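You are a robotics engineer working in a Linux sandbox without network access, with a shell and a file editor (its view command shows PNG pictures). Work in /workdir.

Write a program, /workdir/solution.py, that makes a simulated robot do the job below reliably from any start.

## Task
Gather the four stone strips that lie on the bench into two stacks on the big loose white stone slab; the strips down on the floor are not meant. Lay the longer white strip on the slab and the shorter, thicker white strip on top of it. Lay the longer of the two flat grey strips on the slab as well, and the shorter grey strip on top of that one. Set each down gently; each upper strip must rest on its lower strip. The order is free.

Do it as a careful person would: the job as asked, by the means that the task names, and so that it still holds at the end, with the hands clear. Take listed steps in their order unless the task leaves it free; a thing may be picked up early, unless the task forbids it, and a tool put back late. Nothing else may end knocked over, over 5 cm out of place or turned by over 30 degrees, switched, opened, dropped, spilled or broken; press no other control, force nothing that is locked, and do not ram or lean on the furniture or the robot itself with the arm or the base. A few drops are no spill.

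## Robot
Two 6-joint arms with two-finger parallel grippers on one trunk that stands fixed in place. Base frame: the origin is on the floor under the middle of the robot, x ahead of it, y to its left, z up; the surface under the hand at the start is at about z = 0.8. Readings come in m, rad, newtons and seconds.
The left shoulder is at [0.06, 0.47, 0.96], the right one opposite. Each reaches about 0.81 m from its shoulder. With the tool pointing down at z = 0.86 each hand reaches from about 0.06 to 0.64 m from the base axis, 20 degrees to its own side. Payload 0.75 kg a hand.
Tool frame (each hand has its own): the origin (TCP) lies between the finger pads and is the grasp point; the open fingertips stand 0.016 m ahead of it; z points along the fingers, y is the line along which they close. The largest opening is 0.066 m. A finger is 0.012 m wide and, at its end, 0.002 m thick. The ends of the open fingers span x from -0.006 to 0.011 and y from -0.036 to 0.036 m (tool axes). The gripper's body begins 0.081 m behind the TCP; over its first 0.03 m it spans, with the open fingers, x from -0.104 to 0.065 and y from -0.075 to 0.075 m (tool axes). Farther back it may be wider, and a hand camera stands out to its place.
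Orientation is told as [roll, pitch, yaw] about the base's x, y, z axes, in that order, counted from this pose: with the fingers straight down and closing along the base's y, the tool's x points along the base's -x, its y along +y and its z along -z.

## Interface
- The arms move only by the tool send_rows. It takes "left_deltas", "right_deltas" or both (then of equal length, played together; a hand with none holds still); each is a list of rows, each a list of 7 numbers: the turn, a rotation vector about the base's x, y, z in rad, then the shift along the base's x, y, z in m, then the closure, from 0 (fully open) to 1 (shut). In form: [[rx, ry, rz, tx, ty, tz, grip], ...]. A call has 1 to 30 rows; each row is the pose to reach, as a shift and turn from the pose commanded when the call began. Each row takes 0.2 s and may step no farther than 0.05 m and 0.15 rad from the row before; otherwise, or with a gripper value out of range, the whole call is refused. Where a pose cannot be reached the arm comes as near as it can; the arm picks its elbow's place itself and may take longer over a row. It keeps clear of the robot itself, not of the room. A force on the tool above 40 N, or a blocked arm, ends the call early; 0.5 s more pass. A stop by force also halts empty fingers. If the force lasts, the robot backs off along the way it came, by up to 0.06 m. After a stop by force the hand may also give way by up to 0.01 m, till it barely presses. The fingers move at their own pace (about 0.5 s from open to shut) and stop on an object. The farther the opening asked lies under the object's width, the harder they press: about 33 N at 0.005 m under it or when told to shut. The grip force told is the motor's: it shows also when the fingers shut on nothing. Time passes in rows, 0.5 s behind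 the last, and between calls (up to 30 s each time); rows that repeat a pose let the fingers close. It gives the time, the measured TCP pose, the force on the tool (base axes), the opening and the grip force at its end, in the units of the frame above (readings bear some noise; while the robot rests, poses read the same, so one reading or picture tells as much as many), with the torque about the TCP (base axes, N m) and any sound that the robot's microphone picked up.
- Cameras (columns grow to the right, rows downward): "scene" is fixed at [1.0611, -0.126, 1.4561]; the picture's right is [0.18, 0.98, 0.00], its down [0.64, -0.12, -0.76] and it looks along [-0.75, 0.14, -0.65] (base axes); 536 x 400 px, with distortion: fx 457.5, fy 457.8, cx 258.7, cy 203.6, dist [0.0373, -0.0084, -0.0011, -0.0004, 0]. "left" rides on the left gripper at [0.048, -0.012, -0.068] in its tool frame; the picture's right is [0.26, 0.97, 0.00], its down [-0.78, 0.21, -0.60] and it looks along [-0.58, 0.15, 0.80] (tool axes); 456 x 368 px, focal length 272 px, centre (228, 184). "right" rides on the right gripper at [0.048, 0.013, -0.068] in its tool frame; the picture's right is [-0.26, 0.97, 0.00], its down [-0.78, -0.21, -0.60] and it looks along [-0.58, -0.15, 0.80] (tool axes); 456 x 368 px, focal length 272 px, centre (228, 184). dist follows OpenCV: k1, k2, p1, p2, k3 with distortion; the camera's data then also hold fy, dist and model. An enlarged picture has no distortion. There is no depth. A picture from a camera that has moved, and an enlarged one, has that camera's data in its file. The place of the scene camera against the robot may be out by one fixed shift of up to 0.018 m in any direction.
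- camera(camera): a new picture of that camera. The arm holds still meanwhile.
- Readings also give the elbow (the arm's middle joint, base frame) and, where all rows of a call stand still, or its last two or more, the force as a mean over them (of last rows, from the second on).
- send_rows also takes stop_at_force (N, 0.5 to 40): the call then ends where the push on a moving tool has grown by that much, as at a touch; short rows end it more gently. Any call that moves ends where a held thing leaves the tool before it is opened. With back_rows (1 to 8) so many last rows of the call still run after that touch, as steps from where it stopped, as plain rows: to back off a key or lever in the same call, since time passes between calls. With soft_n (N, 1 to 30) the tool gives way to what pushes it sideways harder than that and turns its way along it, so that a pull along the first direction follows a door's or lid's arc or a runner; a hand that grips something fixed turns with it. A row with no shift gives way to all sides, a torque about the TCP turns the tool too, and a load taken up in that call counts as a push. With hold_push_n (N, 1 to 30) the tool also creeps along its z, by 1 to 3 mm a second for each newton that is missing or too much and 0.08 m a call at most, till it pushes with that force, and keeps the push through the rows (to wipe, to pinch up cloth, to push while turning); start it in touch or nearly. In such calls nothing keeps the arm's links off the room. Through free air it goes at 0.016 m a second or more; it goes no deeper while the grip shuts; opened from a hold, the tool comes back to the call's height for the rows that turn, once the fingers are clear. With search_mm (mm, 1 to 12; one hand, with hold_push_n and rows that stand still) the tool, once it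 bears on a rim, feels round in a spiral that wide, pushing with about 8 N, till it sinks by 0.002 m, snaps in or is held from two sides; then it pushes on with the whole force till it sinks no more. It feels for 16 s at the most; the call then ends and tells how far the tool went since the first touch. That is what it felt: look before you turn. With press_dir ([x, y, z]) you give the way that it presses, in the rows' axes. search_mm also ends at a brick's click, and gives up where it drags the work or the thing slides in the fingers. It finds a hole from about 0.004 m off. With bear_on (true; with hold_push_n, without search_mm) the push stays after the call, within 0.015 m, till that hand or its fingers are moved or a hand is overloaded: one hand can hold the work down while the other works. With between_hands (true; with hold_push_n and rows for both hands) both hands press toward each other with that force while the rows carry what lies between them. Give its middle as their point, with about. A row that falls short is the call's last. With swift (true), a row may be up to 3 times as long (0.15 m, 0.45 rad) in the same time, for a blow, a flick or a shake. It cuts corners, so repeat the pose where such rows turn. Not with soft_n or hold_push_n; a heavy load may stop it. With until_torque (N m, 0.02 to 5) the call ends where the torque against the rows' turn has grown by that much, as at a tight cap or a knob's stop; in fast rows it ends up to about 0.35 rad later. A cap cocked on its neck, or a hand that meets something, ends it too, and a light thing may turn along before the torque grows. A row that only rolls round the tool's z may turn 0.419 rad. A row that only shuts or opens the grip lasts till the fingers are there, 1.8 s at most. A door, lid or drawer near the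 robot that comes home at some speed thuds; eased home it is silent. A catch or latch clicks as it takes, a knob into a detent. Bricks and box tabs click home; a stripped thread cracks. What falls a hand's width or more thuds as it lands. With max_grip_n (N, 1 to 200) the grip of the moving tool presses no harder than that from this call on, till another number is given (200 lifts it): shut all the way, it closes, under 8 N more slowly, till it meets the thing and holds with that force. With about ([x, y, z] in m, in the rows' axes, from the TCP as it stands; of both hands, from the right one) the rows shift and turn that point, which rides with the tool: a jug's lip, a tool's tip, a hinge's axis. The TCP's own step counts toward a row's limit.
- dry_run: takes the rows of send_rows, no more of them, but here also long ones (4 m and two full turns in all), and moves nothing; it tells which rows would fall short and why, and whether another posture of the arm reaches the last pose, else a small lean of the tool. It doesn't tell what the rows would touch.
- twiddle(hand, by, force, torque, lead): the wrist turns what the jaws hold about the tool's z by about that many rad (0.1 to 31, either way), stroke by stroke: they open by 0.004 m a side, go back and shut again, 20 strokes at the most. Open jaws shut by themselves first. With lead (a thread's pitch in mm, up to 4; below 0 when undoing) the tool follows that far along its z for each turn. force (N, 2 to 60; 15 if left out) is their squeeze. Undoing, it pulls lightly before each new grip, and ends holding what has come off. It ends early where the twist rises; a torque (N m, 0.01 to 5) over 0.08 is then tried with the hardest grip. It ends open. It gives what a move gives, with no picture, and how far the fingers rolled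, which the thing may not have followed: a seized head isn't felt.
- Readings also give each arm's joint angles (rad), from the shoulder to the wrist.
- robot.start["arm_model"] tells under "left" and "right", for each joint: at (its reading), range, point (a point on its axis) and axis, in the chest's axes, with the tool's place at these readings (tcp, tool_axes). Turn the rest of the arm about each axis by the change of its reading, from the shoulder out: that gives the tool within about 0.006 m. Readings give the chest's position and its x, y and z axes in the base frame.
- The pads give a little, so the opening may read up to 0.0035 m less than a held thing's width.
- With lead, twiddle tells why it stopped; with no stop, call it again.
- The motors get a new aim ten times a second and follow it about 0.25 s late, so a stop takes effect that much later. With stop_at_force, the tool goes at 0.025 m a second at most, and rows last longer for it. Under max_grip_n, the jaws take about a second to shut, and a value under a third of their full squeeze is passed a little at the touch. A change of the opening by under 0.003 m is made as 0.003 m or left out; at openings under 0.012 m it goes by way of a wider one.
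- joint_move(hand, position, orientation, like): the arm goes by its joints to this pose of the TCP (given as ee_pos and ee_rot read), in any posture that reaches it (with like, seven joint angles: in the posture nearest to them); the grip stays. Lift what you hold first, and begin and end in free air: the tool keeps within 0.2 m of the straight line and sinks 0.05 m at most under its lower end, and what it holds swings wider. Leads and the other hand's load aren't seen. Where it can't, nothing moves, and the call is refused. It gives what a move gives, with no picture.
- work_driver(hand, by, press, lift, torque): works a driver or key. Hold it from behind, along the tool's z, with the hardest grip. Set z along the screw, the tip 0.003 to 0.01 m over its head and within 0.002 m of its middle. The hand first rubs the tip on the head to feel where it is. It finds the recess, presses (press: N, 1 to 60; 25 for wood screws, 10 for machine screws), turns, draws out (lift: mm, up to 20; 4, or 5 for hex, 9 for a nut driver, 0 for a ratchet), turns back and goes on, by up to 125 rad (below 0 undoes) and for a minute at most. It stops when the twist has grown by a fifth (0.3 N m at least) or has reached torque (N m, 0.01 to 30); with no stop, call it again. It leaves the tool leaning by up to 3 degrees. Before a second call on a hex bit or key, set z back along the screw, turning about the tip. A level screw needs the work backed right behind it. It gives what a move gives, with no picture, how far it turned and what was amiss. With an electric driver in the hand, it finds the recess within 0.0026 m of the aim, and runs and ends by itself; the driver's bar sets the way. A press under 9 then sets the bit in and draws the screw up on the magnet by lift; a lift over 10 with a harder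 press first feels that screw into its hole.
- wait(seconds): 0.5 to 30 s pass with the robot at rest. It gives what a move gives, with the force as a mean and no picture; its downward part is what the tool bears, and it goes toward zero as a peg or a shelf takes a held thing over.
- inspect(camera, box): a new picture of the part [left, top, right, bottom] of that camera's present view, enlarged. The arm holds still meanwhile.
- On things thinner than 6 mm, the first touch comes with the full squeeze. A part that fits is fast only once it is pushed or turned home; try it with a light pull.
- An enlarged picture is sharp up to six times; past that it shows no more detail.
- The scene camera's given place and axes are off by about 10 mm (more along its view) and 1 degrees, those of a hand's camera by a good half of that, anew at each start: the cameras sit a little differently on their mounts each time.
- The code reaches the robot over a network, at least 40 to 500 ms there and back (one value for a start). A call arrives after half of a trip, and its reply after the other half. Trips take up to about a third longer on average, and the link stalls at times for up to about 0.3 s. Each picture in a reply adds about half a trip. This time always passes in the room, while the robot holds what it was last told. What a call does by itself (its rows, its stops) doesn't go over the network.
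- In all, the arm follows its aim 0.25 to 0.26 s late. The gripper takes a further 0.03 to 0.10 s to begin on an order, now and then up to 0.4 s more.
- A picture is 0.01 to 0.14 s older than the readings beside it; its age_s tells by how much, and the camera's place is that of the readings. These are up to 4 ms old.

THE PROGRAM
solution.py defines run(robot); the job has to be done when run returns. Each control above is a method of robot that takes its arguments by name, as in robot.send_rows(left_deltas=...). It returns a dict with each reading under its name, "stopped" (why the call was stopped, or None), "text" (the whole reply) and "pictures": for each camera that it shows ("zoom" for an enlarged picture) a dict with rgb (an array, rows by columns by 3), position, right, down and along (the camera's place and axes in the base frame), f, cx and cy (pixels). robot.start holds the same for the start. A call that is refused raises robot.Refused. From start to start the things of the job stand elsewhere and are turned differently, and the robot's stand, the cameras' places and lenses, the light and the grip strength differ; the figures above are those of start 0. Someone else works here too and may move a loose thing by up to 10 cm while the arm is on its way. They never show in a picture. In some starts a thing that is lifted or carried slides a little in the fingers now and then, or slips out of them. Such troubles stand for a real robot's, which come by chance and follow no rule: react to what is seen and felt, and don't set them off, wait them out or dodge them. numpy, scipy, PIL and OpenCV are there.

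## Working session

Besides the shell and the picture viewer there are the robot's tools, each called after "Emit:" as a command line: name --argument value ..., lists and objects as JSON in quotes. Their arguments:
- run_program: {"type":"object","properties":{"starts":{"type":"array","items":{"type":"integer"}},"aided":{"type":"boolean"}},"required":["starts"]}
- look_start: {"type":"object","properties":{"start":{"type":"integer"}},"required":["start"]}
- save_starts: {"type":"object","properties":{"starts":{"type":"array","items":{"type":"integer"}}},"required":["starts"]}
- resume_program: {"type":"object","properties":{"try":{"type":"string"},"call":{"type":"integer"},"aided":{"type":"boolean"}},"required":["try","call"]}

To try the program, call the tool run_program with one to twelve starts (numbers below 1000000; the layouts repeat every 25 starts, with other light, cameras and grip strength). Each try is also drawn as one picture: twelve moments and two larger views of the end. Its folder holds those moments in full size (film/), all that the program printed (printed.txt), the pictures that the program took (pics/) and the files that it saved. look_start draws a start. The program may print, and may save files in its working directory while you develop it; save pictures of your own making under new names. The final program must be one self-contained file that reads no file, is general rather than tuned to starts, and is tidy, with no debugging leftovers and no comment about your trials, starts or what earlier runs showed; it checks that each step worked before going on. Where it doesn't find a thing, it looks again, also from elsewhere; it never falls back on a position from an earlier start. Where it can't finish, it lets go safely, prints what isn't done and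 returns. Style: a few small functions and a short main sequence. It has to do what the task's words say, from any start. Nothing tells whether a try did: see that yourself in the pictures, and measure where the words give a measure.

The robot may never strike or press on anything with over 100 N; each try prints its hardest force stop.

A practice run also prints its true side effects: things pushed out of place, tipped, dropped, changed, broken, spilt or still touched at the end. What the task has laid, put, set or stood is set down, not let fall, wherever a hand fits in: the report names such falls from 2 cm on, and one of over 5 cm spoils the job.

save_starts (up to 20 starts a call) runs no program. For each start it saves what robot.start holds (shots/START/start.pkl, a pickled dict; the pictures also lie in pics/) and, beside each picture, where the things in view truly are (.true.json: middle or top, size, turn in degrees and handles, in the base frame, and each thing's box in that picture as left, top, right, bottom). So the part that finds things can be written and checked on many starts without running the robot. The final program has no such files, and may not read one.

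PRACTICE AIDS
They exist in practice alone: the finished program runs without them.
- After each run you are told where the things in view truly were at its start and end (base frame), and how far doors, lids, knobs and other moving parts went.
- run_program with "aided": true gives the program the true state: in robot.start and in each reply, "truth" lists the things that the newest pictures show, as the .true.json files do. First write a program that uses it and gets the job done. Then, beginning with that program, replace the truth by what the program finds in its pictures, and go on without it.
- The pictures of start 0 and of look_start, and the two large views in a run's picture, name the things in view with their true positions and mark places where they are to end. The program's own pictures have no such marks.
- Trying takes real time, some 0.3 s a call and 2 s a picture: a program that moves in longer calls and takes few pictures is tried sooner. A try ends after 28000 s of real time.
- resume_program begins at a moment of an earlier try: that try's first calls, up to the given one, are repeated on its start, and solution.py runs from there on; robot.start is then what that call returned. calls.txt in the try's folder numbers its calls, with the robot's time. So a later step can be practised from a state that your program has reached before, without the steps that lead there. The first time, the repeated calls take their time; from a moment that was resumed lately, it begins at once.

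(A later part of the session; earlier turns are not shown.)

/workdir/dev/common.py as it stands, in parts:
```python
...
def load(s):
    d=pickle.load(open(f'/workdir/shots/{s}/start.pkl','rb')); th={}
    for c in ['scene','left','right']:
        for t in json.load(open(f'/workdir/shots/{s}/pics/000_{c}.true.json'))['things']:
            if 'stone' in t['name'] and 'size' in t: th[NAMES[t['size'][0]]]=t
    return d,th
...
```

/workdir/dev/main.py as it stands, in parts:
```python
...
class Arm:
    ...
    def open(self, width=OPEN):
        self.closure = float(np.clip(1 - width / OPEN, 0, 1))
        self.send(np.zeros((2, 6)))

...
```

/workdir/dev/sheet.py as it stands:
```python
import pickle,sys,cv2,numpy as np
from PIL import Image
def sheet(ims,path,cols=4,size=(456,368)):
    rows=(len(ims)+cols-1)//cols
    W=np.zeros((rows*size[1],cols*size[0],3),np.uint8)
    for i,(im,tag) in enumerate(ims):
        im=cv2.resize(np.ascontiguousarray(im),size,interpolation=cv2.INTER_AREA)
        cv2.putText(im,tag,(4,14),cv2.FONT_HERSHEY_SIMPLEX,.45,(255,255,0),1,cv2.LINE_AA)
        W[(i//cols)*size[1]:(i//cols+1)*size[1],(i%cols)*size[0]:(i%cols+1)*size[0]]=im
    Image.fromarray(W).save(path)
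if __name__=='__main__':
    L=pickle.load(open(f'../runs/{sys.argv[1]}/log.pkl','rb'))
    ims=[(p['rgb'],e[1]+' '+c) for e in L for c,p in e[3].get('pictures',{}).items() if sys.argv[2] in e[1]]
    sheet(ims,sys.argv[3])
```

```bash
cd /workdir && cat dev/harness.py dev/show.py dev/common.py; ls runs dev; ls runs/005_start0
```

```text
# ---- practice harness (not part of the final program)
import pickle as _pickle, time as _time, traceback as _tb, sys as _sys
np.set_printoptions(suppress=True, linewidth=220, precision=4)
_LOG=[]; _FITS=[]; _TRUTH={}; _OTHER={}; _N=[0]
_NAMES={.297:'long white',.239:'short white',.301:'long grey',.201:'short grey',.315:'slab'}
def _note(r):
    for t in r.get('truth',[]) or []:
        if 'stone' in t['name'] and t.get('size') and t['size'][0] in _NAMES:
            n=_NAMES[t['size'][0]]; o=_TRUTH.get(n); _TRUTH[n]=t
            if o and (np.abs(np.subtract(o['centre'],t['centre'])).max()>.0025 or abs(o['yaw']-t['yaw'])>1.5 or abs(o['tilt']-t['tilt'])>1.5):
                print('      TRUTH',n,t['centre'],t['yaw'],'tilt',t['tilt'],t['foot_top_z'])
class _Robot:
    def __init__(s,r): s._r=r; s.start=r.start; s.Refused=r.Refused; _note(r.start)
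    def __getattr__(s,name):
        def f(**kw):
            r=getattr(s._r,name)(**kw); _N[0]+=1; _note(r)
            _LOG.append((name,_where(),kw,r)); return r
        return f
def _where():
    f=_sys._getframe(); out=[]
    while f:
        n=f.f_code.co_name
        if not n.startswith(('_','<')) and n not in('f','run','send','lay') and f.f_globals is globals(): out.append(n)
        f=f.f_back
    return '.'.join(out[::-1])
_vinit=View.__init__
def _init(s,picture,*a,**k): _vinit(s,picture,*a,**k); s.rgb=picture['rgb']; s.call=_N[0]
View.__init__=_init
_locate=locate
def locate(view,parts,level,seeds,gaps,*a,**k):
    t=_time.process_time(); r=_locate(view,parts,level,seeds,gaps,*a,**k)
    st={k_:v for k_,v in view.__dict__.items() if k_!='image'}; st['mask']=np.packbits(view.image[...,3]>0)
    _FITS.append(dict(where=_where(),view=st,parts=parts,level=level,seeds=(seeds.min(0),seeds.max(0),len(seeds)),gaps=gaps,a=[tuple(x) if isinstance(x,tuple) else x for x in a],k={i:(tuple(x) if isinstance(x,tuple) else x) for i,x in k.items()},place=tuple(r.place),score=r.score,share=r.share,tilt=r.tilt,hull=r.hull,truth=dict(_TRUTH)))
    if view.tip is not None or len(parts)>1 or 'survey' not in _where():
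        print(f'   fit#{len(_FITS)-1} {_where()} {parts} {r.place.foot} yaw {np.degrees(r.place.yaw):.1f} score {r.score:.2f}/{r.share:.2f} tilt {np.degrees(r.tilt).round(1)} {_time.process_time()-t:.1f}s')
    return r
_move=Arm.move
def _mv(s,tip,rot,*a,**k):
    w=_where(); r=_move(s,tip,rot,*a,**k); e=-s.way_to(tip,rot)*1e3
    print(f'{_N[0]:3d} {s.side} {w:28s} tip {s.tip} yaw {np.degrees(s.read("ee_rot")[2]):.1f} err {e[:3].round(0)} {((s.tip-tip)*1e3).round(1)} F {s.read("contact_force")} w {s.read("grip_width")} {r[:14]+r[-60:-30] if r else ""}'); return r
Arm.move=_mv
_survey=Job.survey
def _sv(s):
    n=len(_FITS); _survey(s); best={}
    for f in _FITS[n:]: best.setdefault('+'.join(f['parts'])+('?' if 'find_stack.find' in f['where'] else ''),[]).append(round(float(f['score']),2))
    print(_N[0],'SURVEY',best)
    for n,p in s.places.items():
        t=_TRUTH.get(n); print(f'      {n:12s} {p.foot} {np.degrees(p.yaw):.1f}',(f"truth {t['centre']} {t['yaw']} tilt {t['tilt']}" if t else ''))
Job.survey=_sv
_pick=Job.pick
def _pk(s,arm,name):
    print('=== PICK',name); r=_pick(s,arm,name); print('    grip',arm.grip,'offset',s.offset,'mount',arm.mount); return r
Job.pick=_pk
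_run=run
def run(robot):
    try: _run(_Robot(robot))
    except Exception: _tb.print_exc(file=_sys.stdout)
    finally: _pickle.dump((_LOG,_FITS),open('log.pkl','wb'))
# show.py RUN [filter|ids] : sheet of fits with the fitted outlines
import pickle,sys,cv2,numpy as np
from sheet import sheet
def overlay(f,hull=None,gamma=.75):
    v=f['view']; im=(255*(v['rgb']/255.)**gamma).astype(np.uint8); m=np.unpackbits(v['mask'])[:im.shape[0]*im.shape[1]].reshape(im.shape[:2])
    im[m==0]=im[m==0]//2+np.uint8([0,40,0])
    H=f['hull'] if hull is None else hull; n=5 if f['parts'][0]=='slab' else 4
    for k in range(len(H)//n):
        X=H[k*n:k*n+n]; Y=np.concatenate([np.linspace(a,b,30) for a,b in zip(X,np.roll(X,-1,0))]); u=(Y-v['eye'])@v['matrix'].T; ok=u[:,2]>.01; uv=u[:,:2]/np.maximum(u[:,2:],.01)
        for i,(a,b,o) in enumerate(zip(uv[:-1],uv[1:],ok[:-1]&ok[1:])):
            if o and i%2==0 and np.abs(a).max()<2000 and np.abs(b).max()<2000: cv2.line(im,tuple(np.int32(a*16)),tuple(np.int32(b*16)),(255,0,0) if k%2 else (0,200,255),1,cv2.LINE_AA,4)
    return im
def fits(run): return pickle.load(open(f'/workdir/runs/{run}/log.pkl','rb'))[1]
if __name__=='__main__':
    ims=[]
    for run in sys.argv[1].split(','):
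        for i,f in enumerate(fits(run)):
            if any((a.isdigit() and int(a)==i) or (not a.isdigit() and a in f['where']) for a in sys.argv[2:]):
                ims.append((overlay(f),f"{run[9:]}#{i} {f['where'][:14]} {f['parts'][-1]} {f['score']:.2f}/{f['share']:.2f}"))
    print(len(ims)); sheet(ims[:20],'/tmp/a.png',4)
import numpy as np, cv2, pickle, json
from PIL import Image
def load(s):
    d=pickle.load(open(f'/workdir/shots/{s}/start.pkl','rb')); th={}
    for c in ['scene','left','right']:
        for t in json.load(open(f'/workdir/shots/{s}/pics/000_{c}.true.json'))['things']:
            if 'stone' in t['name'] and 'size' in t: th[NAMES[t['size'][0]]]=t
    return d,th
NAMES={.297:'long white',.239:'short white',.301:'long grey',.201:'short grey',.315:'slab'}
def project(p,X):
    c=(np.asarray(X)-p['position'])@np.array([p['right'],p['down'],p['along']]).T
    x=c[...,0]/c[...,2];y=c[...,1]/c[...,2]
    if 'dist' in p:
        k1,k2,p1,p2,k3=p['dist']; r=x*x+y*y; g=1+r*(k1+r*(k2+r*k3))
        x,y=x*g+2*p1*x*y+p2*(r+2*x*x),y*g+p1*(r+2*y*y)+2*p2*x*y
    return np.stack([p['f']*x+p['cx'],p.get('fy',p['f'])*y+p['cy']],-1)
def rect(p,c,yaw,z,hx,hy,res):
    a,b=np.meshgrid(np.arange(-hx,hx,res),np.arange(-hy,hy,res),indexing='ij')
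    X=np.stack([c[0]+a*np.cos(yaw)-b*np.sin(yaw),c[1]+a*np.sin(yaw)+b*np.cos(yaw),a*0+z],-1)
    uv=project(p,X).astype(np.float32)
    return cv2.remap(p['rgb'],uv[...,0],uv[...,1],cv2.INTER_CUBIC)
dev:
an1.py
an2.py
an3.py
an4.py
an5.py
an6.py
an7.py
common.py
harness.py
kin.py
main.py
mounts.pkl
scene_ref.pkl
see.py
sheet.py
show.py
t1.py
vis1.py

runs:
002_start0
003_start0
003_start1
003_start3
004_start0
004_start16
005_start0
005_start16
calls.txt
film
film.png
log.pkl
pics
printed.txt
solution.py
```

```bash
cd /workdir && cut -c1-230 runs/005_start16/printed.txt | sed -n 1,220p
```

```text
  1 left park.go                      tip [0.229  0.2982 1.0355] yaw 0.0 err [ -7. -10.  -0.] [-1.  -1.8  5.5] F [ 8.7 -7.2  3.4] w 0.0659 
  4 right park.go                      tip [ 0.2292 -0.2989  1.0366] yaw 0.1 err [11. -4.  2.] [-0.8  1.1  6.6] F [8.1 9.2 4.3] w 0.0659 
9 SURVEY {'slab': [0.5], 'long white': [0.51, 0.08, 0.52], 'short white': [0.11, 0.08, 0.48], 'long grey': [0.44, 0.39, 0.13], 'short grey': [0.33, 0.35, 0.15]}
      slab         [0.4841 0.087  0.8   ] -13.3 truth [0.496, 0.08, 0.807] -14.0 tilt 0
      long white   [0.5063 0.2991 0.8   ] -3.7 truth [0.52, 0.292, 0.81] -4.0 tilt 0
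      short white  [0.3913 0.4509 0.8   ] -43.0 truth [0.408, 0.442, 0.815] -43.0 tilt 0
      long grey    [ 0.5711 -0.1529  0.8   ] 3.0 truth [0.58, -0.161, 0.806] 2.0 tilt 0
      short grey   [ 0.4195 -0.3024  0.8   ] -79.1 truth [0.428, -0.309, 0.806] -80.0 tilt 0
=== PICK long grey
 10 right pick.overview.go             tip [ 0.4204 -0.1636  0.9843] yaw 2.8 err [-8. 16. -4.] [-0.4 -2.7 -5.7] F [-15.9 -13.4  -6.9] w 0.0659 
   fit#13 pick.locate ['long grey'] [ 0.5942 -0.1631  0.8   ] yaw 5.7 score 0.42/1.00 tilt [-1.1  3.2] 0.2s
 14 right pick.go                      tip [ 0.5933 -0.1657  0.8303] yaw 5.4 err [ 3. 17. -3.] [-3.7 -2.8 -6.7] F [-17.6 -11.8   1.9] w 0.058 
 15 right pick.go                      tip [ 0.5988 -0.1628  0.8367] yaw 5.5 err [ 1. -6. -3.] [ 1.9  0.  -0.3] F [-18.9 -13.7   1.2] w 0.058 
   fit#14 pick.locate ['long grey'] [ 0.6628 -0.1579  0.8   ] yaw 4.4 score 0.17/0.78 tilt [-2.4  3.2] 0.2s
 18 right withdraw.rise                tip [ 0.5751 -0.1654  0.8849] yaw 5.7 err [-7.  4.  0.] [ 1.6 -0.2 -6.1] F [20.  13.4 -4. ] w 0.058 
 20 right withdraw.park.go             tip [ 0.2352 -0.2973  1.0479] yaw -0.6 err [  5. -31. -10.] [ 5.2  2.7 17.9] F [9.5 7.6 4.3] w 0.0659 
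Setback: the long grey strip has been moved.
23 SURVEY {'slab': [0.5], 'long white': [0.51, 0.08, 0.52], 'short white': [0.1, 0.07, 0.48], 'long grey': [0.44, 0.39, 0.12], 'short grey': [0.33, 0.35, 0.15]}
      slab         [0.4842 0.0869 0.8   ] -13.3 truth [0.496, 0.08, 0.807] -14.0 tilt 0
      long white   [0.5063 0.299  0.8   ] -3.7 truth [0.52, 0.292, 0.81] -4.0 tilt 0
      short white  [0.3913 0.4508 0.8   ] -43.0 truth [0.408, 0.442, 0.815] -43.0 tilt 0
      long grey    [ 0.5712 -0.1528  0.8   ] 3.0 truth [0.58, -0.161, 0.806] 2.0 tilt 0
      short grey   [ 0.4195 -0.3024  0.8   ] -79.2 truth [0.428, -0.309, 0.806] -80.0 tilt 0
=== PICK long grey
 24 right pick.overview.go             tip [ 0.4408 -0.1742  0.9813] yaw 2.6 err [-8. 21. -7.] [-3.3 -3.3 -8.7] F [-17.1 -12.   -6.5] w 0.0659 
   fit#28 pick.locate ['long grey'] [ 0.5923 -0.1655  0.8   ] yaw 5.7 score 0.43/1.00 tilt [-0.6  3.5] 0.2s
 28 right pick.go                      tip [ 0.5906 -0.1675  0.8349] yaw 5.4 err [ 4. 11. -3.] [-4.6 -2.2 -2.1] F [-15.5 -10.6   2.9] w 0.058 
 29 right pick.go                      tip [ 0.5975 -0.1652  0.8363] yaw 5.5 err [ 2. -6. -2.] [ 2.4  0.  -0.7] F [-19.7 -13.    1.2] w 0.058 
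   fit#29 pick.locate ['long grey'] [ 0.6556 -0.159   0.8   ] yaw 5.7 score 0.15/0.76 tilt [-1.7  2.8] 0.2s
 32 right withdraw.rise                tip [ 0.574  -0.1661  0.8849] yaw 5.6 err [-7.  4. -1.] [ 1.7  1.6 -5.7] F [20.2 12.8 -3.3] w 0.058 
 34 right withdraw.park.go             tip [ 0.2321 -0.2987  1.0473] yaw -0.2 err [  7. -28.  -4.] [ 2.1  1.3 17.3] F [9.6 8.2 5.1] w 0.0659 
Setback: the long grey strip has been moved.
37 SURVEY {'slab': [0.5], 'long white': [0.51, 0.08, 0.52], 'short white': [0.08, 0.07, 0.48], 'long grey': [0.44, 0.39, 0.12], 'short grey': [0.33, 0.35, 0.15]}
      slab         [0.4842 0.0869 0.8   ] -13.3 truth [0.496, 0.08, 0.807] -14.0 tilt 0
      long white   [0.5065 0.299  0.8   ] -3.7 truth [0.52, 0.292, 0.81] -4.0 tilt 0
      short white  [0.3913 0.4507 0.8   ] -43.0 truth [0.408, 0.442, 0.815] -43.0 tilt 0
      long grey    [ 0.5711 -0.1529  0.8   ] 3.0 truth [0.58, -0.161, 0.806] 2.0 tilt 0
      short grey   [ 0.4194 -0.3022  0.8   ] -79.1 truth [0.428, -0.309, 0.806] -80.0 tilt 0
=== PICK long grey
 38 right pick.overview.go             tip [ 0.4407 -0.1741  0.9842] yaw 2.6 err [-6. 19. -7.] [-1.2 -0.8 -5.8] F [-17.  -12.9  -7.2] w 0.0659 
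   fit#43 pick.locate ['long grey'] [ 0.5934 -0.1679  0.8   ] yaw 5.6 score 0.43/1.00 tilt [0.1 3.6] 0.2s
 42 right pick.go                      tip [ 0.5904 -0.1716  0.8289] yaw 6.0 err [-8. 21.  4.] [-5.8 -4.  -8.1] F [-17.8 -10.7   2. ] w 0.058 
 43 right pick.go                      tip [ 0.5972 -0.1671  0.8355] yaw 5.6 err [-3. -2. -1.] [ 0.9  0.4 -1.5] F [-10.8  -7.6   2.6] w 0.058 
   fit#44 pick.locate ['long grey'] [ 0.6518 -0.1601  0.8   ] yaw 5.2 score 0.15/0.75 tilt [-0.2  2.5] 0.2s
 46 right withdraw.rise                tip [ 0.5732 -0.1681  0.8834] yaw 5.7 err [-6.  4.  0.] [ 1.2  1.3 -6.4] F [20.6 12.6 -3.9] w 0.058 
 48 right withdraw.park.go             tip [ 0.234  -0.2982  1.0487] yaw -0.8 err [  7. -33. -14.] [ 4.   1.8 18.7] F [9.1 7.2 4.5] w 0.0659 
Setback: the long grey strip has been moved.
51 SURVEY {'slab': [0.5], 'long white': [0.51, 0.08, 0.52], 'short white': [0.11, 0.07, 0.48], 'long grey': [0.44, 0.39, 0.13], 'short grey': [0.33, 0.35, 0.15]}
      slab         [0.4842 0.0869 0.8   ] -13.4 truth [0.496, 0.08, 0.807] -14.0 tilt 0
      long white   [0.5064 0.2991 0.8   ] -3.7 truth [0.52, 0.292, 0.81] -4.0 tilt 0
      short white  [0.3912 0.4508 0.8   ] -43.0 truth [0.408, 0.442, 0.815] -43.0 tilt 0
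      long grey    [ 0.5711 -0.1529  0.8   ] 3.0 truth [0.58, -0.161, 0.806] 2.0 tilt 0
      short grey   [ 0.4193 -0.3023  0.8   ] -79.2 truth [0.428, -0.309, 0.806] -80.0 tilt 0
=== PICK long grey
 52 right pick.overview.go             tip [ 0.4406 -0.1776  0.984 ] yaw 2.8 err [-8. 21. -3.] [-2.6 -2.  -6. ] F [-17.  -11.7  -7. ] w 0.0659 
   fit#58 pick.locate ['long grey'] [ 0.589  -0.1651  0.8   ] yaw 5.7 score 0.43/1.00 tilt [-0.5  2.1] 0.2s
 56 right pick.go                      tip [ 0.5885 -0.1676  0.8298] yaw 5.7 err [-2. 15. -1.] [-3.3 -2.8 -7.2] F [-17.1 -11.    2.7] w 0.058 
 57 right pick.go                      tip [ 0.5928 -0.1631  0.837 ] yaw 5.6 err [-2. -4. -3.] [1.  1.7 0. ] F [-4.4 -4.  -7.6] w 0.058 
   fit#59 pick.locate ['long grey'] [ 0.6585 -0.1594  0.8   ] yaw 4.9 score 0.17/0.78 tilt [-1.1  2.3] 0.2s
 60 right withdraw.rise                tip [ 0.5688 -0.1634  0.8896] yaw 5.4 err [ 3.  4. -2.] [ 1.1  2.  -2.6] F [20.  12.9 -3. ] w 0.058 
 62 right withdraw.park.go             tip [ 0.2327 -0.2984  1.0457] yaw -0.5 err [  9. -27.  -9.] [ 2.7  1.6 15.7] F [8.7 8.  4.4] w 0.0659 
Setback: the long grey strip has been moved.
65 SURVEY {'slab': [0.5], 'long white': [0.51, 0.08, 0.52], 'short white': [0.11, 0.07, 0.48], 'long grey': [0.44, 0.39, 0.13], 'short grey': [0.33, 0.35, 0.15]}
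      slab         [0.4841 0.0869 0.8   ] -13.3 truth [0.496, 0.08, 0.807] -14.0 tilt 0
      long white   [0.5062 0.299  0.8   ] -3.7 truth [0.52, 0.292, 0.81] -4.0 tilt 0
      short white  [0.3913 0.4508 0.8   ] -43.0 truth [0.408, 0.442, 0.815] -43.0 tilt 0
      long grey    [ 0.5711 -0.1529  0.8   ] 3.0 truth [0.58, -0.161, 0.806] 2.0 tilt 0
      short grey   [ 0.4195 -0.3022  0.8   ] -79.2 truth [0.428, -0.309, 0.806] -80.0 tilt 0
=== PICK long white
 66 left pick.overview.go             tip [0.3749 0.2963 0.987 ] yaw -3.5 err [-3.  8.  4.] [-1.1 -0.1 -3. ] F [-11.1   6.1  -4. ] w 0.0659 
   fit#73 pick.locate ['long white'] [0.5205 0.2922 0.8   ] yaw -5.1 score 0.53/1.00 tilt [0.2 1.2] 0.2s
 70 left pick.go                      tip [0.5176 0.2948 0.8408] yaw -4.6 err [-1. 11.  8.] [-2.9  2.7 -4.2] F [-16.1   5.5   1.3] w 0.058 
 71 left pick.go                      tip [0.5191 0.2941 0.8409] yaw -5.2 err [-1.  7. -2.] [-1.4  2.  -4.1] F [-13.5   5.8  -0.6] w 0.058 
   fit#74 pick.locate ['long white'] [0.531  0.2938 0.8   ] yaw -4.6 score 0.34/0.67 tilt [-0.5  1.6] 0.2s
 74 left pick.feel_down               tip [0.5324 0.2931 0.8138] yaw -4.8 err [-0. -5. -4.] [ 1.4 -0.6  0.8] F [-15.9   4.3   1.5] w 0.058 
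 75 left pick.feel_down               tip [0.5334 0.2938 0.8126] yaw -4.8 err [ -1. -13.  -4.] [ 2.4  0.1 37.6] F [ 5.1 -0.4  0.4] w 0.058 stopped in rowose now lies on the row's line
 76 left pick.feel_down               tip [0.5307 0.2931 0.8066] yaw -4.6 err [-3.  4. -0.] [-0.3 -0.7 -2. ] F [-9.1  3.5  2.6] w 0.058 
 77 left pick.feel_down               tip [0.5286 0.2936 0.8014] yaw -4.6 err [-1. 12. -0.] [-2.4 -0.1 26.4] F [-3.7  1.3 -0.7] w 0.058 stopped in rowose now lies on the row's line
 78 left pick.feel_down               tip [0.5273 0.2938 0.8006] yaw -4.9 err [ 3. 17. -6.] [-3.7  0.1  3.1] F [-8.1  2.4 13.6] w 0.0578 
      TRUTH long white [0.52, 0.289, 0.81] -4.0 tilt 0 [0.8, 0.82]
    grip Grip(name='long white', lean=np.float64(0.0), hang=np.float64(0.0005533414832207262)) offset [ 0.0143 -0.0069  0.    ] mount [-0.0069 -0.0005  0.0075]
      TRUTH long white [0.523, 0.295, 0.828] -4.0 tilt 1 [0.816, 0.841]
 80 left bring.carry.go               tip [0.5302 0.2964 0.8183] yaw -4.8 err [12. 24. -4.] [ -0.8   2.7 -15.3] F [  3.6  -1.5 -13.4] w 0.0336 
      TRUTH long white [0.525, 0.292, 0.845] -4.0 tilt 1 [0.832, 0.857]
 81 left bring.carry.go               tip [0.5326 0.2931 0.8349] yaw -4.7 err [-1. -7. -2.] [ 1.6 -0.6  1.3] F [ 20.   -6.5 -10.4] w 0.0336 
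      TRUTH long white [0.516, 0.248, 0.85] -4.0 tilt 2 [0.835, 0.864]
 82 left bring.carry.go               tip [0.5245 0.2502 0.8402] yaw -4.5 err [ -7. -21.   2.] [ 3.6 -1.4  6.7] F [-17.9   8.9  -5.2] w 0.0336 
      TRUTH long white [0.503, 0.207, 0.844] 0.0 tilt 1 [0.832, 0.855]
 83 left bring.carry.go               tip [0.5115 0.2102 0.8342] yaw -0.1 err [ 7. -4. -3.] [0.5 0.8 0.6] F [-20.3  11.1  -4.9] w 0.0336 
      TRUTH long white [0.492, 0.163, 0.844] 7.0 tilt 0 [0.833, 0.855]
 84 left bring.carry.go               tip [0.5004 0.1677 0.834 ] yaw 6.9 err [11.  1. -1.] [-0.5  0.4  0.4] F [-17.4  12.2  -3. ] w 0.0336 
      TRUTH long white [0.482, 0.118, 0.842] 15.0 tilt 1 [0.83, 0.853]
 85 left bring.carry.go               tip [0.4909 0.1238 0.832 ] yaw 14.2 err [ 8. -3.  5.] [ 0.1 -1.3 -1.6] F [-21.3  17.3  -6.4] w 0.0336 
   fit#75 bring.find_slab.locate ['slab'] [0.4847 0.087  0.8   ] yaw -12.8 score 0.29/0.60 tilt [0.2 0. ] 0.5s
 87 left set_down.go                  tip [0.4907 0.1231 0.8328] yaw 14.3 err [ 5. -1.  7.] [-0.2 -2.  -0.8] F [ 0.  -1.8 -8.6] w 0.0336 
      TRUTH long white [0.484, 0.12, 0.838] 14.0 tilt 1 [0.828, 0.849]
 88 left set_down.feel_down           tip [0.492  0.1255 0.8285] yaw 13.8 err [-6.  4. -2.] [ 1.2  0.4 -0. ] F [ 17.5 -14.4  -5.9] w 0.0336 
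      TRUTH long white [0.481, 0.121, 0.834] 14.0 tilt 1 [0.822, 0.845]
 89 left set_down.feel_down           tip [0.4896 0.1272 0.8234] yaw 13.6 err [-0. 10. -6.] [-1.3  2.1 32.9] F [-13.4  10.9  -3.8] w 0.0336 stopped in rowose now lies on the row's line
      TRUTH long white [0.482, 0.121, 0.825] 14.0 tilt 1 [0.815, 0.835]
 90 left set_down.feel_down           tip [0.4907 0.127  0.8153] yaw 13.7 err [ 1.  8. -4.] [-0.2  1.9 -4.1] F [-7.4  7.1  0.8] w 0.0336 
 91 left set_down.feel_down           tip [0.4908 0.127  0.8153] yaw 13.7 err [ 4.  6. -4.] [-0.1  1.9 24.8] F [-6.2  4.9 -2.2] w 0.0336 stopped in rowose now lies on the row's line
 92 left set_down.feel_down           tip [0.491  0.1271 0.8153] yaw 13.7 err [-0.  2. -4.] [0.1 2.  4. ] F [ 1.4 -0.1 14.4] w 0.0336 
 94 left withdraw.rise                tip [0.4913 0.1256 0.8649] yaw 13.6 err [ 5.  8. -0.] [  0.5  -1.2 -10.7] F [-0.4  0.5 -8.2] w 0.0538 
 96 left withdraw.park.go             tip [0.2353 0.2969 1.0485] yaw 0.3 err [-30. -21.   5.] [ 5.3 -3.1 18.5] F [ 9.  -6.   5.5] w 0.0657 
99 SURVEY {'slab': [0.48], 'long white': [0.46, 0.08, 0.47], 'short white': [0.16, 0.07, 0.47], 'long grey': [0.44, 0.39, 0.16], 'short grey': [0.33, 0.35, 0.15]}
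      slab         [0.484  0.0874 0.8   ] -13.3 truth [0.496, 0.08, 0.807] -14.0 tilt 0
      long white   [0.4698 0.1272 0.815 ] 14.6 truth [0.482, 0.121, 0.825] 14.0 tilt 0
      short white  [0.3911 0.4509 0.8   ] -43.0 truth [0.408, 0.442, 0.815] -43.0 tilt 0
      long grey    [ 0.5711 -0.1528  0.8   ] 3.0 truth [0.58, -0.161, 0.806] 2.0 tilt 0
      short grey   [ 0.4195 -0.3025  0.8   ] -79.1 truth [0.428, -0.309, 0.806] -80.0 tilt 0
=== PICK short white
100 left pick.overview.go             tip [0.3157 0.5253 0.9892] yaw -43.4 err [-12.  21.  -7.] [-2.3 -0.2 -0.8] F [-10.2  -4.2  -3.7] w 0.0657 
   fit#89 pick.locate ['short white'] [0.4033 0.4357 0.8   ] yaw -44.2 score 0.51/1.00 tilt [-0.1 -0.1] 0.2s
104 left pick.go                      tip [0.4018 0.4366 0.8537] yaw -44.0 err [4. 7. 3.] [-2.4  1.7 -1.3] F [-11.6   1.8   1.7] w 0.0498 
   fit#90 pick.locate ['short white'] [0.4094 0.4394 0.8   ] yaw -43.9 score 0.32/0.68 tilt [0.7 0.5] 0.1s
107 left pick.go                      tip [0.4088 0.4392 0.8544] yaw -44.1 err [-1.  5. -4.] [-1.6  0.7 -0.6] F [-11.8  -0.9  -0.9] w 0.0498 
   fit#91 pick.locate ['short white'] [0.4129 0.4358 0.8   ] yaw -44.1 score 0.32/0.68 tilt [1.5 0.2] 0.1s
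110 left pick.feel_down               tip [0.411  0.4353 0.8114] yaw -44.1 err [ 1.  8. -1.] [-2.8  0.4 -1.6] F [3.4 0.8 6. ] w 0.0498 
111 left pick.feel_down               tip [0.4087 0.4359 0.8007] yaw -44.4 err [ 4. 11. -6.] [-5.1  0.9 25.7] F [-3.3  1.8  2.1] w 0.05 stopped in rowose now lies on the row's line
112 left pick.feel_down               tip [0.409  0.4356 0.8006] yaw -45.1 err [  4.  16. -18.] [-4.8  0.7  3.9] F [-1.3 -0.3  3.4] w 0.05 stopped in row after the stop); the commande
      TRUTH short white [0.405, 0.44, 0.815] -44.0 tilt 1 [0.8, 0.83]
    grip Grip(name='short white', lean=np.float64(0.08726646259971647), hang=np.float64(0.0006243181615400717)) offset [ 0.0122 -0.0151  0.    ] mount [-0.0069 -0.0005  0.0075]
      TRUTH short white [0.408, 0.439, 0.84] -43.0 tilt 1 [0.825, 0.856]
114 left bring.carry.go               tip [0.4122 0.4355 0.8256] yaw -44.1 err [ 1. 14. -1.] [-1.6  0.6 -5. ] F [ -0.9   0.1 -15.7] w 0.0256 
      TRUTH short white [0.419, 0.392, 0.843] -42.0 tilt 1 [0.826, 0.86]
115 left bring.carry.go               tip [0.4229 0.3889 0.8286] yaw -43.8 err [6. 4. 5.] [-0.6  0.7 -2. ] F [-14.1   4.3  -4.4] w 0.0256 
      TRUTH short white [0.429, 0.345, 0.843] -42.0 tilt 1 [0.826, 0.859]
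116 left bring.carry.go               tip [0.4331 0.3433 0.8284] yaw -43.8 err [9. 5. 5.] [-0.   1.7 -2.2] F [-13.4   5.   -3.6] w 0.0256 
      TRUTH short white [0.437, 0.296, 0.844] -28.0 tilt 1 [0.827, 0.862]
117 left bring.carry.go               tip [0.442  0.2956 0.8298] yaw -29.4 err [10.  0.  1.] [-0.9  0.5 -3.8] F [-13.8   6.6  -3.7] w 0.0256 
      TRUTH short white [0.447, 0.247, 0.844] -13.0 tilt 1 [0.827, 0.861]
118 left bring.carry.go               tip [0.4525 0.2493 0.8294] yaw -14.9 err [17.  8. -1.] [-0.1  0.5 -4.2] F [-14.8   8.9  -4.4] w 0.0256 
      TRUTH short white [0.455, 0.197, 0.863] 2.0 tilt 1 [0.846, 0.879]
119 left bring.carry.go               tip [0.4613 0.2012 0.8481] yaw 0.1 err [22. 12.  5.] [-1.  -1.1 -5.5] F [-15.   11.2  -3.4] w 0.0256 
      TRUTH short white [0.467, 0.148, 0.861] 16.0 tilt 1 [0.843, 0.879]
120 left bring.carry.go               tip [0.4732 0.154  0.8465] yaw 14.4 err [24.  4. -1.] [ 1.3 -2.  -7.1] F [-16.   14.7  -5.1] w 0.0256 
   fit#92 bring.locate ['long white'] [0.4813 0.1251 0.815 ] yaw 13.0 score 0.04/0.10 tilt [0.1 0.2] 0.2s
      TRUTH short white [0.465, 0.148, 0.858] 16.0 tilt 1 [0.841, 0.874]
123 left bring.carry.go               tip [0.4708 0.1539 0.843 ] yaw 14.4 err [18. 13. -1.] [ -1.1  -2.1 -10.6] F [ 15.6 -13.2  -6.4] w 0.0256 
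      TRUTH short white [0.466, 0.151, 0.862] 16.0 tilt 1 [0.846, 0.879]
124 left bring.carry.go               tip [0.4721 0.156  0.8475] yaw 14.6 err [3. 9. 1.] [ 0.2  0.  -6.1] F [ 19.9 -15.9  -9.1] w 0.0256 
      TRUTH short white [0.455, 0.197, 0.871] 16.0 tilt 2 [0.854, 0.888]
125 left bring.carry.go               tip [0.4608 0.2025 0.8564] yaw 14.8 err [-5.  4.  3.] [-1.5 -0.2  2.8] F [ 17.5 -12.9  -7.7] w 0.0256 
      TRUTH short white [0.446, 0.244, 0.855] 16.0 tilt 2 [0.837, 0.873]
126 left bring.carry.go               tip [0.4521 0.2486 0.8403] yaw 14.9 err [-11.  -7.   5.] [-0.6 -0.8  6.7] F [ 15.1 -11.1 -10.1] w 0.0256 
      TRUTH short white [0.438, 0.293, 0.858] 1.0 tilt 3 [0.838, 0.877]
127 left bring.carry.go               tip [0.4439 0.2949 0.843 ] yaw 0.0 err [-26.  -7.  -1.] [ 0.8 -0.9  9.4] F [ 12.   -6.6 -10.5] w 0.0256 
      TRUTH short white [0.44, 0.296, 0.857] 1.0 tilt 3 [0.837, 0.878]
128 left bring.carry.go               tip [0.4463 0.2985 0.8429] yaw -0.1 err [-14. -19.  -2.] [3.2 2.7 9.2] F [ 1.   0.3 -0.4] w 0.0256 
      TRUTH short white [0.436, 0.292, 0.85] 1.0 tilt 2 [0.832, 0.868]
129 left bring.carry.go               tip [0.4417 0.2953 0.8356] yaw -0.2 err [ 2.  0. -2.] [-1.4 -0.4  2. ] F [-12.7   7.3  -3.8] w 0.0256 
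      TRUTH short white [0.426, 0.341, 0.845] -13.0 tilt 1 [0.827, 0.863]
130 left bring.carry.go               tip [0.4317 0.3413 0.8304] yaw -14.7 err [-6.  5.  1.] [-1.7 -0.8 -0.2] F [ 15.7  -6.5 -10.1] w 0.0256 
      TRUTH short white [0.419, 0.389, 0.845] -28.0 tilt 1 [0.827, 0.862]
131 left bring.carry.go               tip [0.4241 0.3866 0.8304] yaw -29.5 err [-13.   9.  -3.] [ 0.4 -1.9 -0.2] F [15.5 -3.9 -9.8] w 0.0256 
      TRUTH short white [0.408, 0.44, 0.846] -43.0 tilt 1 [0.828, 0.863]
132 left bring.carry.go               tip [0.4124 0.4355 0.8312] yaw -44.1 err [-16.   3.  -2.] [-1.4  0.5  0.6] F [ 15.3  -1.3 -10.4] w 0.0256 
135 SURVEY {'slab': [0.48], 'long white': [0.46, 0.08, 0.47], 'long grey': [0.44, 0.39, 0.17], 'short grey': [0.33, 0.35, 0.16]}
      slab         [0.4841 0.0874 0.8   ] -13.3 truth [0.496, 0.08, 0.807] -14.0 tilt 0
      long white   [0.4698 0.1273 0.815 ] 14.6 truth [0.482, 0.121, 0.825] 14.0 tilt 0
      long grey    [ 0.5711 -0.1528  0.8   ] 3.0 truth [0.58, -0.161, 0.806] 2.0 tilt 0
      short grey   [ 0.4195 -0.3025  0.8   ] -79.1 truth [0.428, -0.309, 0.806] -80.0 tilt 0
      TRUTH short white [0.411, 0.44, 0.847] -43.0 tilt 1 [0.83, 0.865]
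136 left bring.carry.go               tip [0.4156 0.4359 0.8331] yaw -44.3 err [-8. -2. -4.] [1.8 1.  2.5] F [-13.5   2.2  -3.2] w 0.0256 
      TRUTH short white [0.42, 0.392, 0.846] -43.0 tilt 1 [0.829, 0.864]
137 left bring.carry.go               tip [0.4243 0.3884 0.8317] yaw -43.9 err [ 0. -3.  4.] [0.8 0.2 1.1] F [-13.7   3.4  -3.9] w 0.0256 
      TRUTH short white [0.429, 0.344, 0.845] -43.0 tilt 1 [0.828, 0.862]
138 left bring.carry.go               tip [0.4332 0.3419 0.8304] yaw -43.9 err [9. 2. 4.] [ 0.1  0.3 -0.2] F [-13.3   5.3  -3.5] w 0.0256 
      TRUTH short white [0.438, 0.297, 0.846] -28.0 tilt 1 [0.83, 0.863]
139 left bring.carry.go               tip [0.4434 0.2968 0.8319] yaw -29.5 err [16.  5. -1.] [ 0.5  1.6 -1.7] F [-13.8   7.5  -3.3] w 0.0256 
      TRUTH short white [0.447, 0.246, 0.846] -13.0 tilt 1 [0.829, 0.864]
140 left bring.carry.go               tip [0.453  0.2484 0.8313] yaw -14.7 err [15.  3.  1.] [ 0.3 -0.4 -2.3] F [-14.1   9.3  -3.6] w 0.0256 
      TRUTH short white [0.455, 0.198, 0.864] 2.0 tilt 1 [0.847, 0.881]
141 left bring.carry.go               tip [0.462  0.2022 0.8495] yaw 0.1 err [21.  9.  5.] [-0.4 -0.2 -4.1] F [-14.6  11.4  -4.8] w 0.0256 
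      TRUTH short white [0.465, 0.146, 0.862] 16.0 tilt 1 [0.844, 0.879]
142 left bring.carry.go               tip [0.4712 0.1522 0.8472] yaw 14.3 err [23.  7. -3.] [-0.7 -3.9 -6.4] F [-16.3  13.8  -5.3] w 0.0256 
   fit#103 bring.locate ['long white'] [0.48   0.1225 0.815 ] yaw 13.6 score 0.04/0.10 tilt [0.2 0.5] 0.2s
      TRUTH short white [0.466, 0.149, 0.856] 16.0 tilt 1 [0.839, 0.872]
145 left bring.carry.go               tip [0.4723 0.1549 0.8407] yaw 14.4 err [15. 11. -2.] [  0.3  -1.1 -12.9] F [ 16.4 -13.9  -7.4] w 0.0256 
      TRUTH short white [0.467, 0.151, 0.865] 16.0 tilt 2 [0.848, 0.883]
146 left bring.carry.go               tip [0.4735 0.1561 0.8503] yaw 14.9 err [1. 4. 5.] [ 1.5  0.  -3.3] F [ 19.1 -16.2  -8.3] w 0.0256 
      TRUTH short white [0.455, 0.198, 0.87] 16.0 tilt 2 [0.853, 0.888]
147 left bring.carry.go               tip [0.4611 0.2034 0.8558] yaw 15.0 err [-4.  7.  7.] [-1.3  0.7  2.2] F [ 18.1 -13.   -8.2] w 0.0256 
      TRUTH short white [0.445, 0.244, 0.855] 16.0 tilt 2 [0.837, 0.873]
148 left bring.carry.go               tip [0.4512 0.2483 0.8404] yaw 14.5 err [-10.  -4.  -3.] [-1.5 -1.1  6.8] F [ 17.5 -10.4  -9.9] w 0.0256 
      TRUTH short white [0.438, 0.293, 0.857] 1.0 tilt 3 [0.838, 0.876]
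149 left bring.carry.go               tip [0.4439 0.2957 0.8426] yaw -0.3 err [-21.  -4.  -6.] [ 0.8 -0.1  9. ] F [17.5 -8.5 -8.5] w 0.0256 
150 left bring.carry.go               tip [0.4449 0.2969 0.8417] yaw 0.2 err [-14. -14.   3.] [1.8 1.1 8.1] F [ 1.4 -0.4 -0.4] w 0.0256 
      TRUTH short white [0.439, 0.291, 0.851] 1.0 tilt 3 [0.831, 0.872]
151 left bring.carry.go               tip [0.4449 0.2943 0.8371] yaw -0.3 err [ -3. -14.  -4.] [ 1.8 -1.5  3.5] F [-12.    7.6  -2.8] w 0.0256 
      TRUTH short white [0.426, 0.342, 0.844] -14.0 tilt 2 [0.826, 0.862]
152 left bring.carry.go               tip [0.4321 0.3422 0.8298] yaw -14.9 err [-8.  5. -3.] [-1.4  0.  -0.8] F [16.4 -5.8 -9.3] w 0.0256 
      TRUTH short white [0.419, 0.391, 0.846] -28.0 tilt 1 [0.828, 0.863]
153 left bring.carry.go               tip [0.4243 0.3887 0.8311] yaw -29.1 err [-14.   8.   4.] [0.6 0.1 0.5] F [ 11.8  -3.2 -12.1] w 0.0256 
      TRUTH short white [0.41, 0.441, 0.848] -43.0 tilt 2 [0.83, 0.866]
154 left bring.carry.go               tip [0.4144 0.4363 0.8335] yaw -44.1 err [-17.  -0.  -2.] [0.5 1.4 2.9] F [ 15.8  -1.9 -11. ] w 0.0256 
157 SURVEY {'slab': [0.48], 'long white': [0.46, 0.08, 0.47], 'long grey': [0.44, 0.39, 0.17], 'short grey': [0.33, 0.35, 0.14]}
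      slab         [0.4841 0.0874 0.8   ] -13.4 truth [0.496, 0.08, 0.807] -14.0 tilt 0
      long white   [0.4699 0.1273 0.815 ] 14.6 truth [0.482, 0.121, 0.825] 14.0 tilt 0
      long grey    [ 0.571  -0.1529  0.8   ] 2.9 truth [0.58, -0.161, 0.806] 2.0 tilt 0
      short grey   [ 0.4195 -0.3023  0.8   ] -79.2 truth [0.428, -0.309, 0.806] -80.0 tilt 0
158 left bring.carry.go               tip [0.4139 0.4368 0.8318] yaw -44.3 err [-10.  -3.  -4.] [0.1 1.8 1.2] F [2.9 1.9 2. ] w 0.0256 
      TRUTH short white [0.419, 0.392, 0.844] -43.0 tilt 1 [0.828, 0.86]
159 left bring.carry.go               tip [0.423  0.3888 0.8299] yaw -43.9 err [9. 9. 3.] [-0.5  0.6 -0.7] F [-14.2   3.2  -4. ] w 0.0256 
      TRUTH short white [0.429, 0.344, 0.844] -43.0 tilt 0 [0.828, 0.86]
160 left bring.carry.go               tip [0.4328 0.3422 0.8294] yaw -43.9 err [ 9. 12.  3.] [-0.4  0.6 -1.2] F [-10.8   4.   -3.4] w 0.0256 
      TRUTH short white [0.438, 0.295, 0.844] -28.0 tilt 1 [0.827, 0.862]
161 left bring.carry.go               tip [0.4435 0.2958 0.8298] yaw -29.3 err [18. -1.  4.] [ 0.5  0.6 -3.8] F [-13.4   7.2  -2.9] w 0.0256 
      TRUTH short white [0.446, 0.246, 0.844] -14.0 tilt 1 [0.827, 0.862]
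162 left bring.carry.go               tip [0.4522 0.2477 0.8299] yaw -15.3 err [14.  5. -9.] [-0.6 -1.1 -3.7] F [-14.2   8.3  -3.9] w 0.0256 
      TRUTH short white [0.454, 0.196, 0.861] 1.0 tilt 1 [0.844, 0.879]
163 left bring.carry.go               tip [0.4604 0.1997 0.8468] yaw -0.2 err [19.  5. -1.] [-2.  -2.7 -6.8] F [-14.1  10.9  -4.3] w 0.0256 
      TRUTH short white [0.465, 0.148, 0.86] 16.0 tilt 1 [0.843, 0.876]
164 left bring.carry.go               tip [0.4719 0.154  0.845 ] yaw 14.6 err [24. 12.  2.] [-0.2 -2.1 -8.6] F [-16.5  14.   -4.5] w 0.0256 
      TRUTH short white [0.465, 0.149, 0.855] 16.0 tilt 1 [0.838, 0.871]
165 left bring.carry.go               tip [0.4709 0.1545 0.84  ] yaw 14.7 err [15. 17.  4.] [ -1.2  -1.6 -13.6] F [ 16.6 -12.9  -6.5] w 0.0256 
      TRUTH short white [0.466, 0.151, 0.864] 16.0 tilt 1 [0.847, 0.881]
166 left bring.carry.go               tip [0.472  0.1568 0.8488] yaw 14.4 err [ 5. 10. -3.] [-0.1  0.7 -4.8] F [ 19.5 -16.3  -8.3] w 0.0256 
   fit#114 bring.locate ['long white'] [0.4833 0.1237 0.815 ] yaw 10.6 score 0.04/0.11 tilt [0.4 0.7] 0.2s
```

View /workdir/runs/005_start16/film.png

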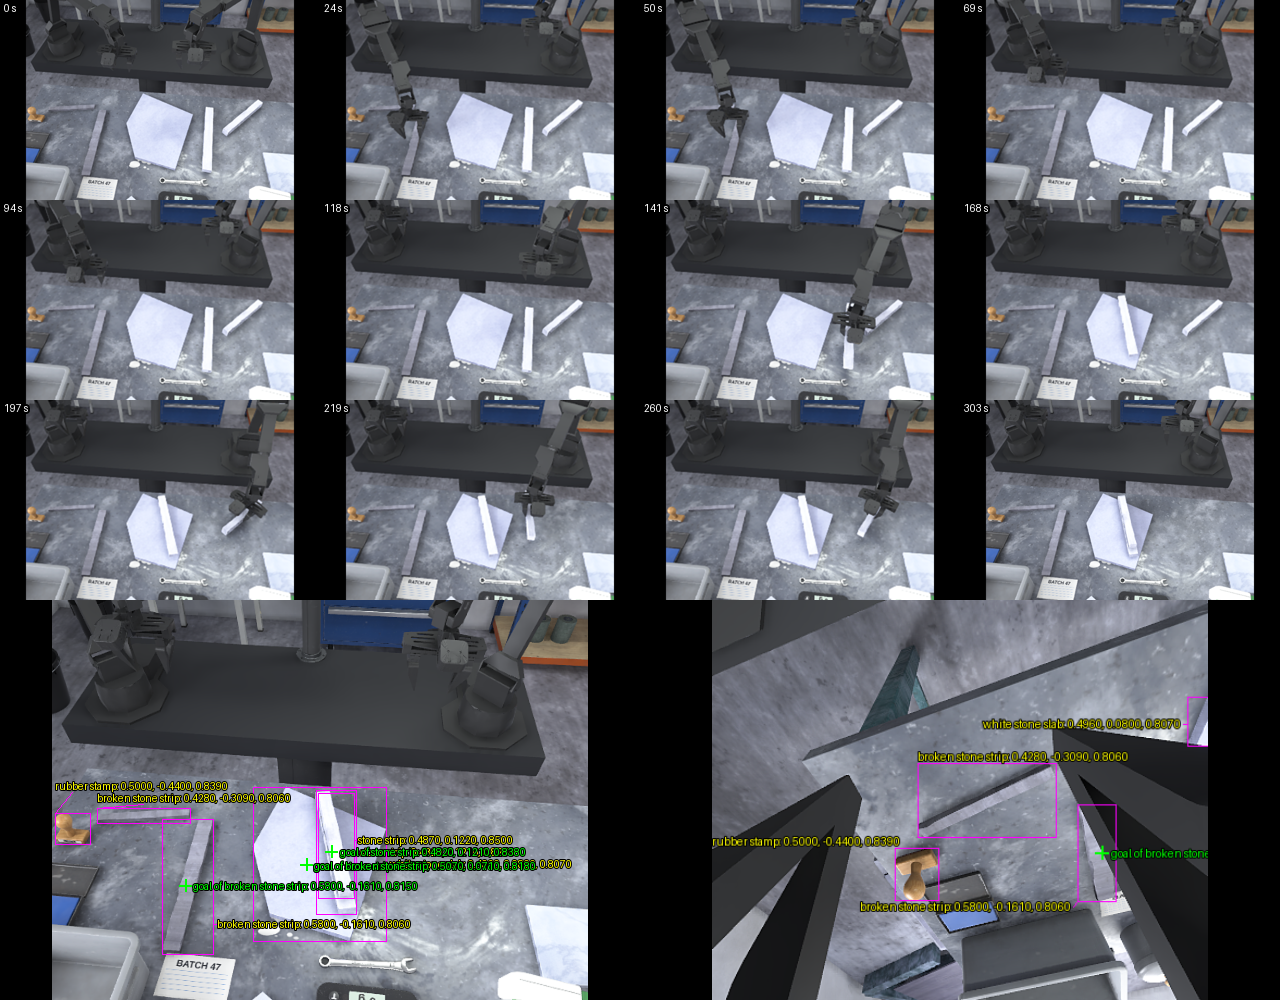

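```bash
cd /workdir/dev && python - <<'E'
import pickle
L,F=pickle.load(open('../runs/005_start16/log.pkl','rb'))
for i in (76,77,110,111,112):
    n,w,kw,r=L[i]; print(i+1,n,w,{k:v for k,v in kw.items() if 'deltas' not in k}); 
    import numpy as np
    np.set_printoptions(suppress=True,precision=4,linewidth=200)
    for k in kw:
        if 'deltas' in k: print(np.array(kw[k])[[0,1,2,-1]])
    print(r['stopped']); 
print(L[111][3]['text'])
E
python show.py 005_start0,005_start16 pick bring; tail -30 ../runs/005_start16/printed.txt | cut -c1-200
```

```text
77 send_rows pick.feel_down.move {'stop_at_force': 6}
[[ 0.0025  0.0068  0.     -0.002   0.0007 -0.0047  0.1212]
 [ 0.0007  0.0019  0.     -0.001   0.0004 -0.0047  0.1212]
 [ 0.0009  0.0017  0.     -0.001   0.0004 -0.0066  0.1212]
 [ 0.0034 -0.0023  0.0002 -0.0015  0.0012 -0.0362  0.1212]]
stopped in row 5 (left hand): the force on the tool changed by as much as was asked; the commanded pose now lies on the row's line, as far along as the tool got
78 send_rows pick.feel_down.move {}
[[ 0.0076  0.0205  0.     -0.0041  0.0015 -0.0118  0.1212]
 [ 0.0058  0.0158  0.0001 -0.0032  0.0012 -0.0121  0.1212]
 [ 0.0062  0.0118  0.0001 -0.0024  0.0012 -0.0134  0.1212]
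 [ 0.0069  0.0037  0.0003 -0.001   0.0013 -0.0161  0.1212]]
None
111 send_rows pick.feel_down.move {'stop_at_force': 6}
[[ 0.0006  0.0062 -0.004  -0.0024  0.0002 -0.0016  0.2424]
 [ 0.0008  0.006  -0.008  -0.0024  0.0002 -0.0016  0.2424]
 [ 0.0008  0.0056 -0.0079 -0.0022  0.0001 -0.0035  0.2424]
 [ 0.0003 -0.002  -0.0067 -0.0006 -0.0001 -0.0378  0.2424]]
stopped in row 9 (left hand): the force on the tool changed by as much as was asked; the commanded pose now lies on the row's line, as far along as the tool got
112 send_rows pick.feel_down.move {}
[[-0.0007  0.0041  0.0018  0.0023 -0.0004 -0.0045  0.2424]
 [-0.0013 -0.0022  0.0026  0.0046 -0.0005 -0.0047  0.2424]
 [-0.0022 -0.0049  0.0041  0.0058 -0.0008 -0.0057  0.2424]
 [-0.0049 -0.013   0.0087  0.0095 -0.0014 -0.0088  0.2424]]
stopped in row 6 (left hand): the force on the tool passed its limit at 40 N (the readings are from after the stop); the commanded pose is now the measured one
113 send_rows pick.open {}
34
163 left bring.carry.go               tip [0.4604 0.1997 0.8468] yaw -0.2 err [19.  5. -1.] [-2.  -2.7 -6.8] F [-14.1  10.9  -4.3] w 0.0256 
      TRUTH short white [0.465, 0.148, 0.86] 16.0 tilt 1 [0.843, 0.876]
164 left bring.carry.go               tip [0.4719 0.154  0.845 ] yaw 14.6 err [24. 12.  2.] [-0.2 -2.1 -8.6] F [-16.5  14.   -4.5] w 0.0256 
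      TRUTH short white [0.465, 0.149, 0.855] 16.0 tilt 1 [0.838, 0.871]
165 left bring.carry.go               tip [0.4709 0.1545 0.84  ] yaw 14.7 err [15. 17.  4.] [ -1.2  -1.6 -13.6] F [ 16.6 -12.9  -6.5] w 0.0256 
      TRUTH short white [0.466, 0.151, 0.864] 16.0 tilt 1 [0.847, 0.881]
166 left bring.carry.go               tip [0.472  0.1568 0.8488] yaw 14.4 err [ 5. 10. -3.] [-0.1  0.7 -4.8] F [ 19.5 -16.3  -8.3] w 0.0256 
   fit#114 bring.locate ['long white'] [0.4833 0.1237 0.815 ] yaw 10.6 score 0.04/0.11 tilt [0.4 0.7] 0.2s
      TRUTH short white [0.465, 0.15, 0.868] 16.0 tilt 2 [0.85, 0.886]
169 left bring.carry.go               tip [0.4719 0.1558 0.8531] yaw 14.6 err [ 0. -2.  0.] [-0.2 -0.3 -0.5] F [ 20.1 -15.4  -8.7] w 0.0256 
      TRUTH short white [0.485, 0.122, 0.872] 15.0 tilt 2 [0.854, 0.891]
170 left bring.carry.go               tip [0.4922 0.1269 0.8577] yaw 13.7 err [-2. -7. -4.] [-0.1 -0.5  4.1] F [-19.2  17.   -6.1] w 0.0256 
      TRUTH short white [0.486, 0.121, 0.869] 15.0 tilt 2 [0.851, 0.887]
171 left set_down.go                  tip [0.4923 0.1261 0.8543] yaw 13.6 err [ 2. -1. -6.] [ 0.  -1.3  0.7] F [-16.9  15.1  -5.2] w 0.0256 
      TRUTH short white [0.485, 0.12, 0.864] 15.0 tilt 2 [0.847, 0.882]
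172 left set_down.feel_down           tip [0.4922 0.1254 0.8499] yaw 13.9 err [-2. -0. -1.] [-0.1 -2.   1.3] F [ 2.2 -3.1  1.2] w 0.0256 
      TRUTH short white [0.485, 0.123, 0.85] 15.0 tilt 1 [0.835, 0.866]
173 left set_down.feel_down           tip [0.4911 0.1289 0.8356] yaw 14.1 err [1. 4. 3.] [-1.1  1.5 25. ] F [-12.7  11.   -3.5] w 0.0256 stopped in rowose now lies on the row's line
174 left set_down.feel_down           tip [0.4934 0.1273 0.8353] yaw 14.2 err [-3. -1.  5.] [ 1.1 -0.1  3.7] F [-16.9  14.    6.2] w 0.0256 
176 left withdraw.rise                tip [0.4891 0.1234 0.889 ] yaw 13.9 err [ 2. -1. -3.] [ 1.3 -2.8 -6.2] F [ 0.   0.8 -9.2] w 0.0458 
178 left withdraw.park.go             tip [0.2338 0.295  1.0459] yaw 0.1 err [-32. -16.   2.] [ 3.8 -5.  15.9] F [ 8.9 -7.5  4.1] w 0.0657 
   fit#116 survey.find_stack.locate ['long white', 'short white'] [0.472  0.1273 0.815 ] yaw 14.7 score 0.38/1.00 tilt [0.6 0.4] 0.3s
181 SURVEY {'slab': [0.48], 'long white+short white': [0.38], 'short white?': [0.14, 0.07, 0.14], 'long grey': [0.44, 0.39, 0.14], 'short grey': [0.33, 0.35, 0.09]}
      slab         [0.4841 0.0874 0.8   ] -13.2 truth [0.496, 0.08, 0.807] -14.0 tilt 0
      long white   [0.472  0.1273 0.815 ] 14.7 truth [0.482, 0.121, 0.825] 14.0 tilt 0
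      short white  [0.472  0.1273 0.835 ] 14.7 truth [0.487, 0.122, 0.85] 15.0 tilt 0
      long grey    [ 0.5712 -0.1528  0.8   ] 2.8 truth [0.58, -0.161, 0.806] 2.0 tilt 0
      short grey   [ 0.4195 -0.3023  0.8   ] -79.2 truth [0.428, -0.309, 0.806] -80.0 tilt 0
Not done: the long grey strip doesn't rest on the slab.
Not done: the short grey strip doesn't rest on the long grey strip.Traceback (most recent call last):
  File "<stdin>", line 8, in <module>
IndexError: index 2 is out of bounds for axis 0 with size 2
```

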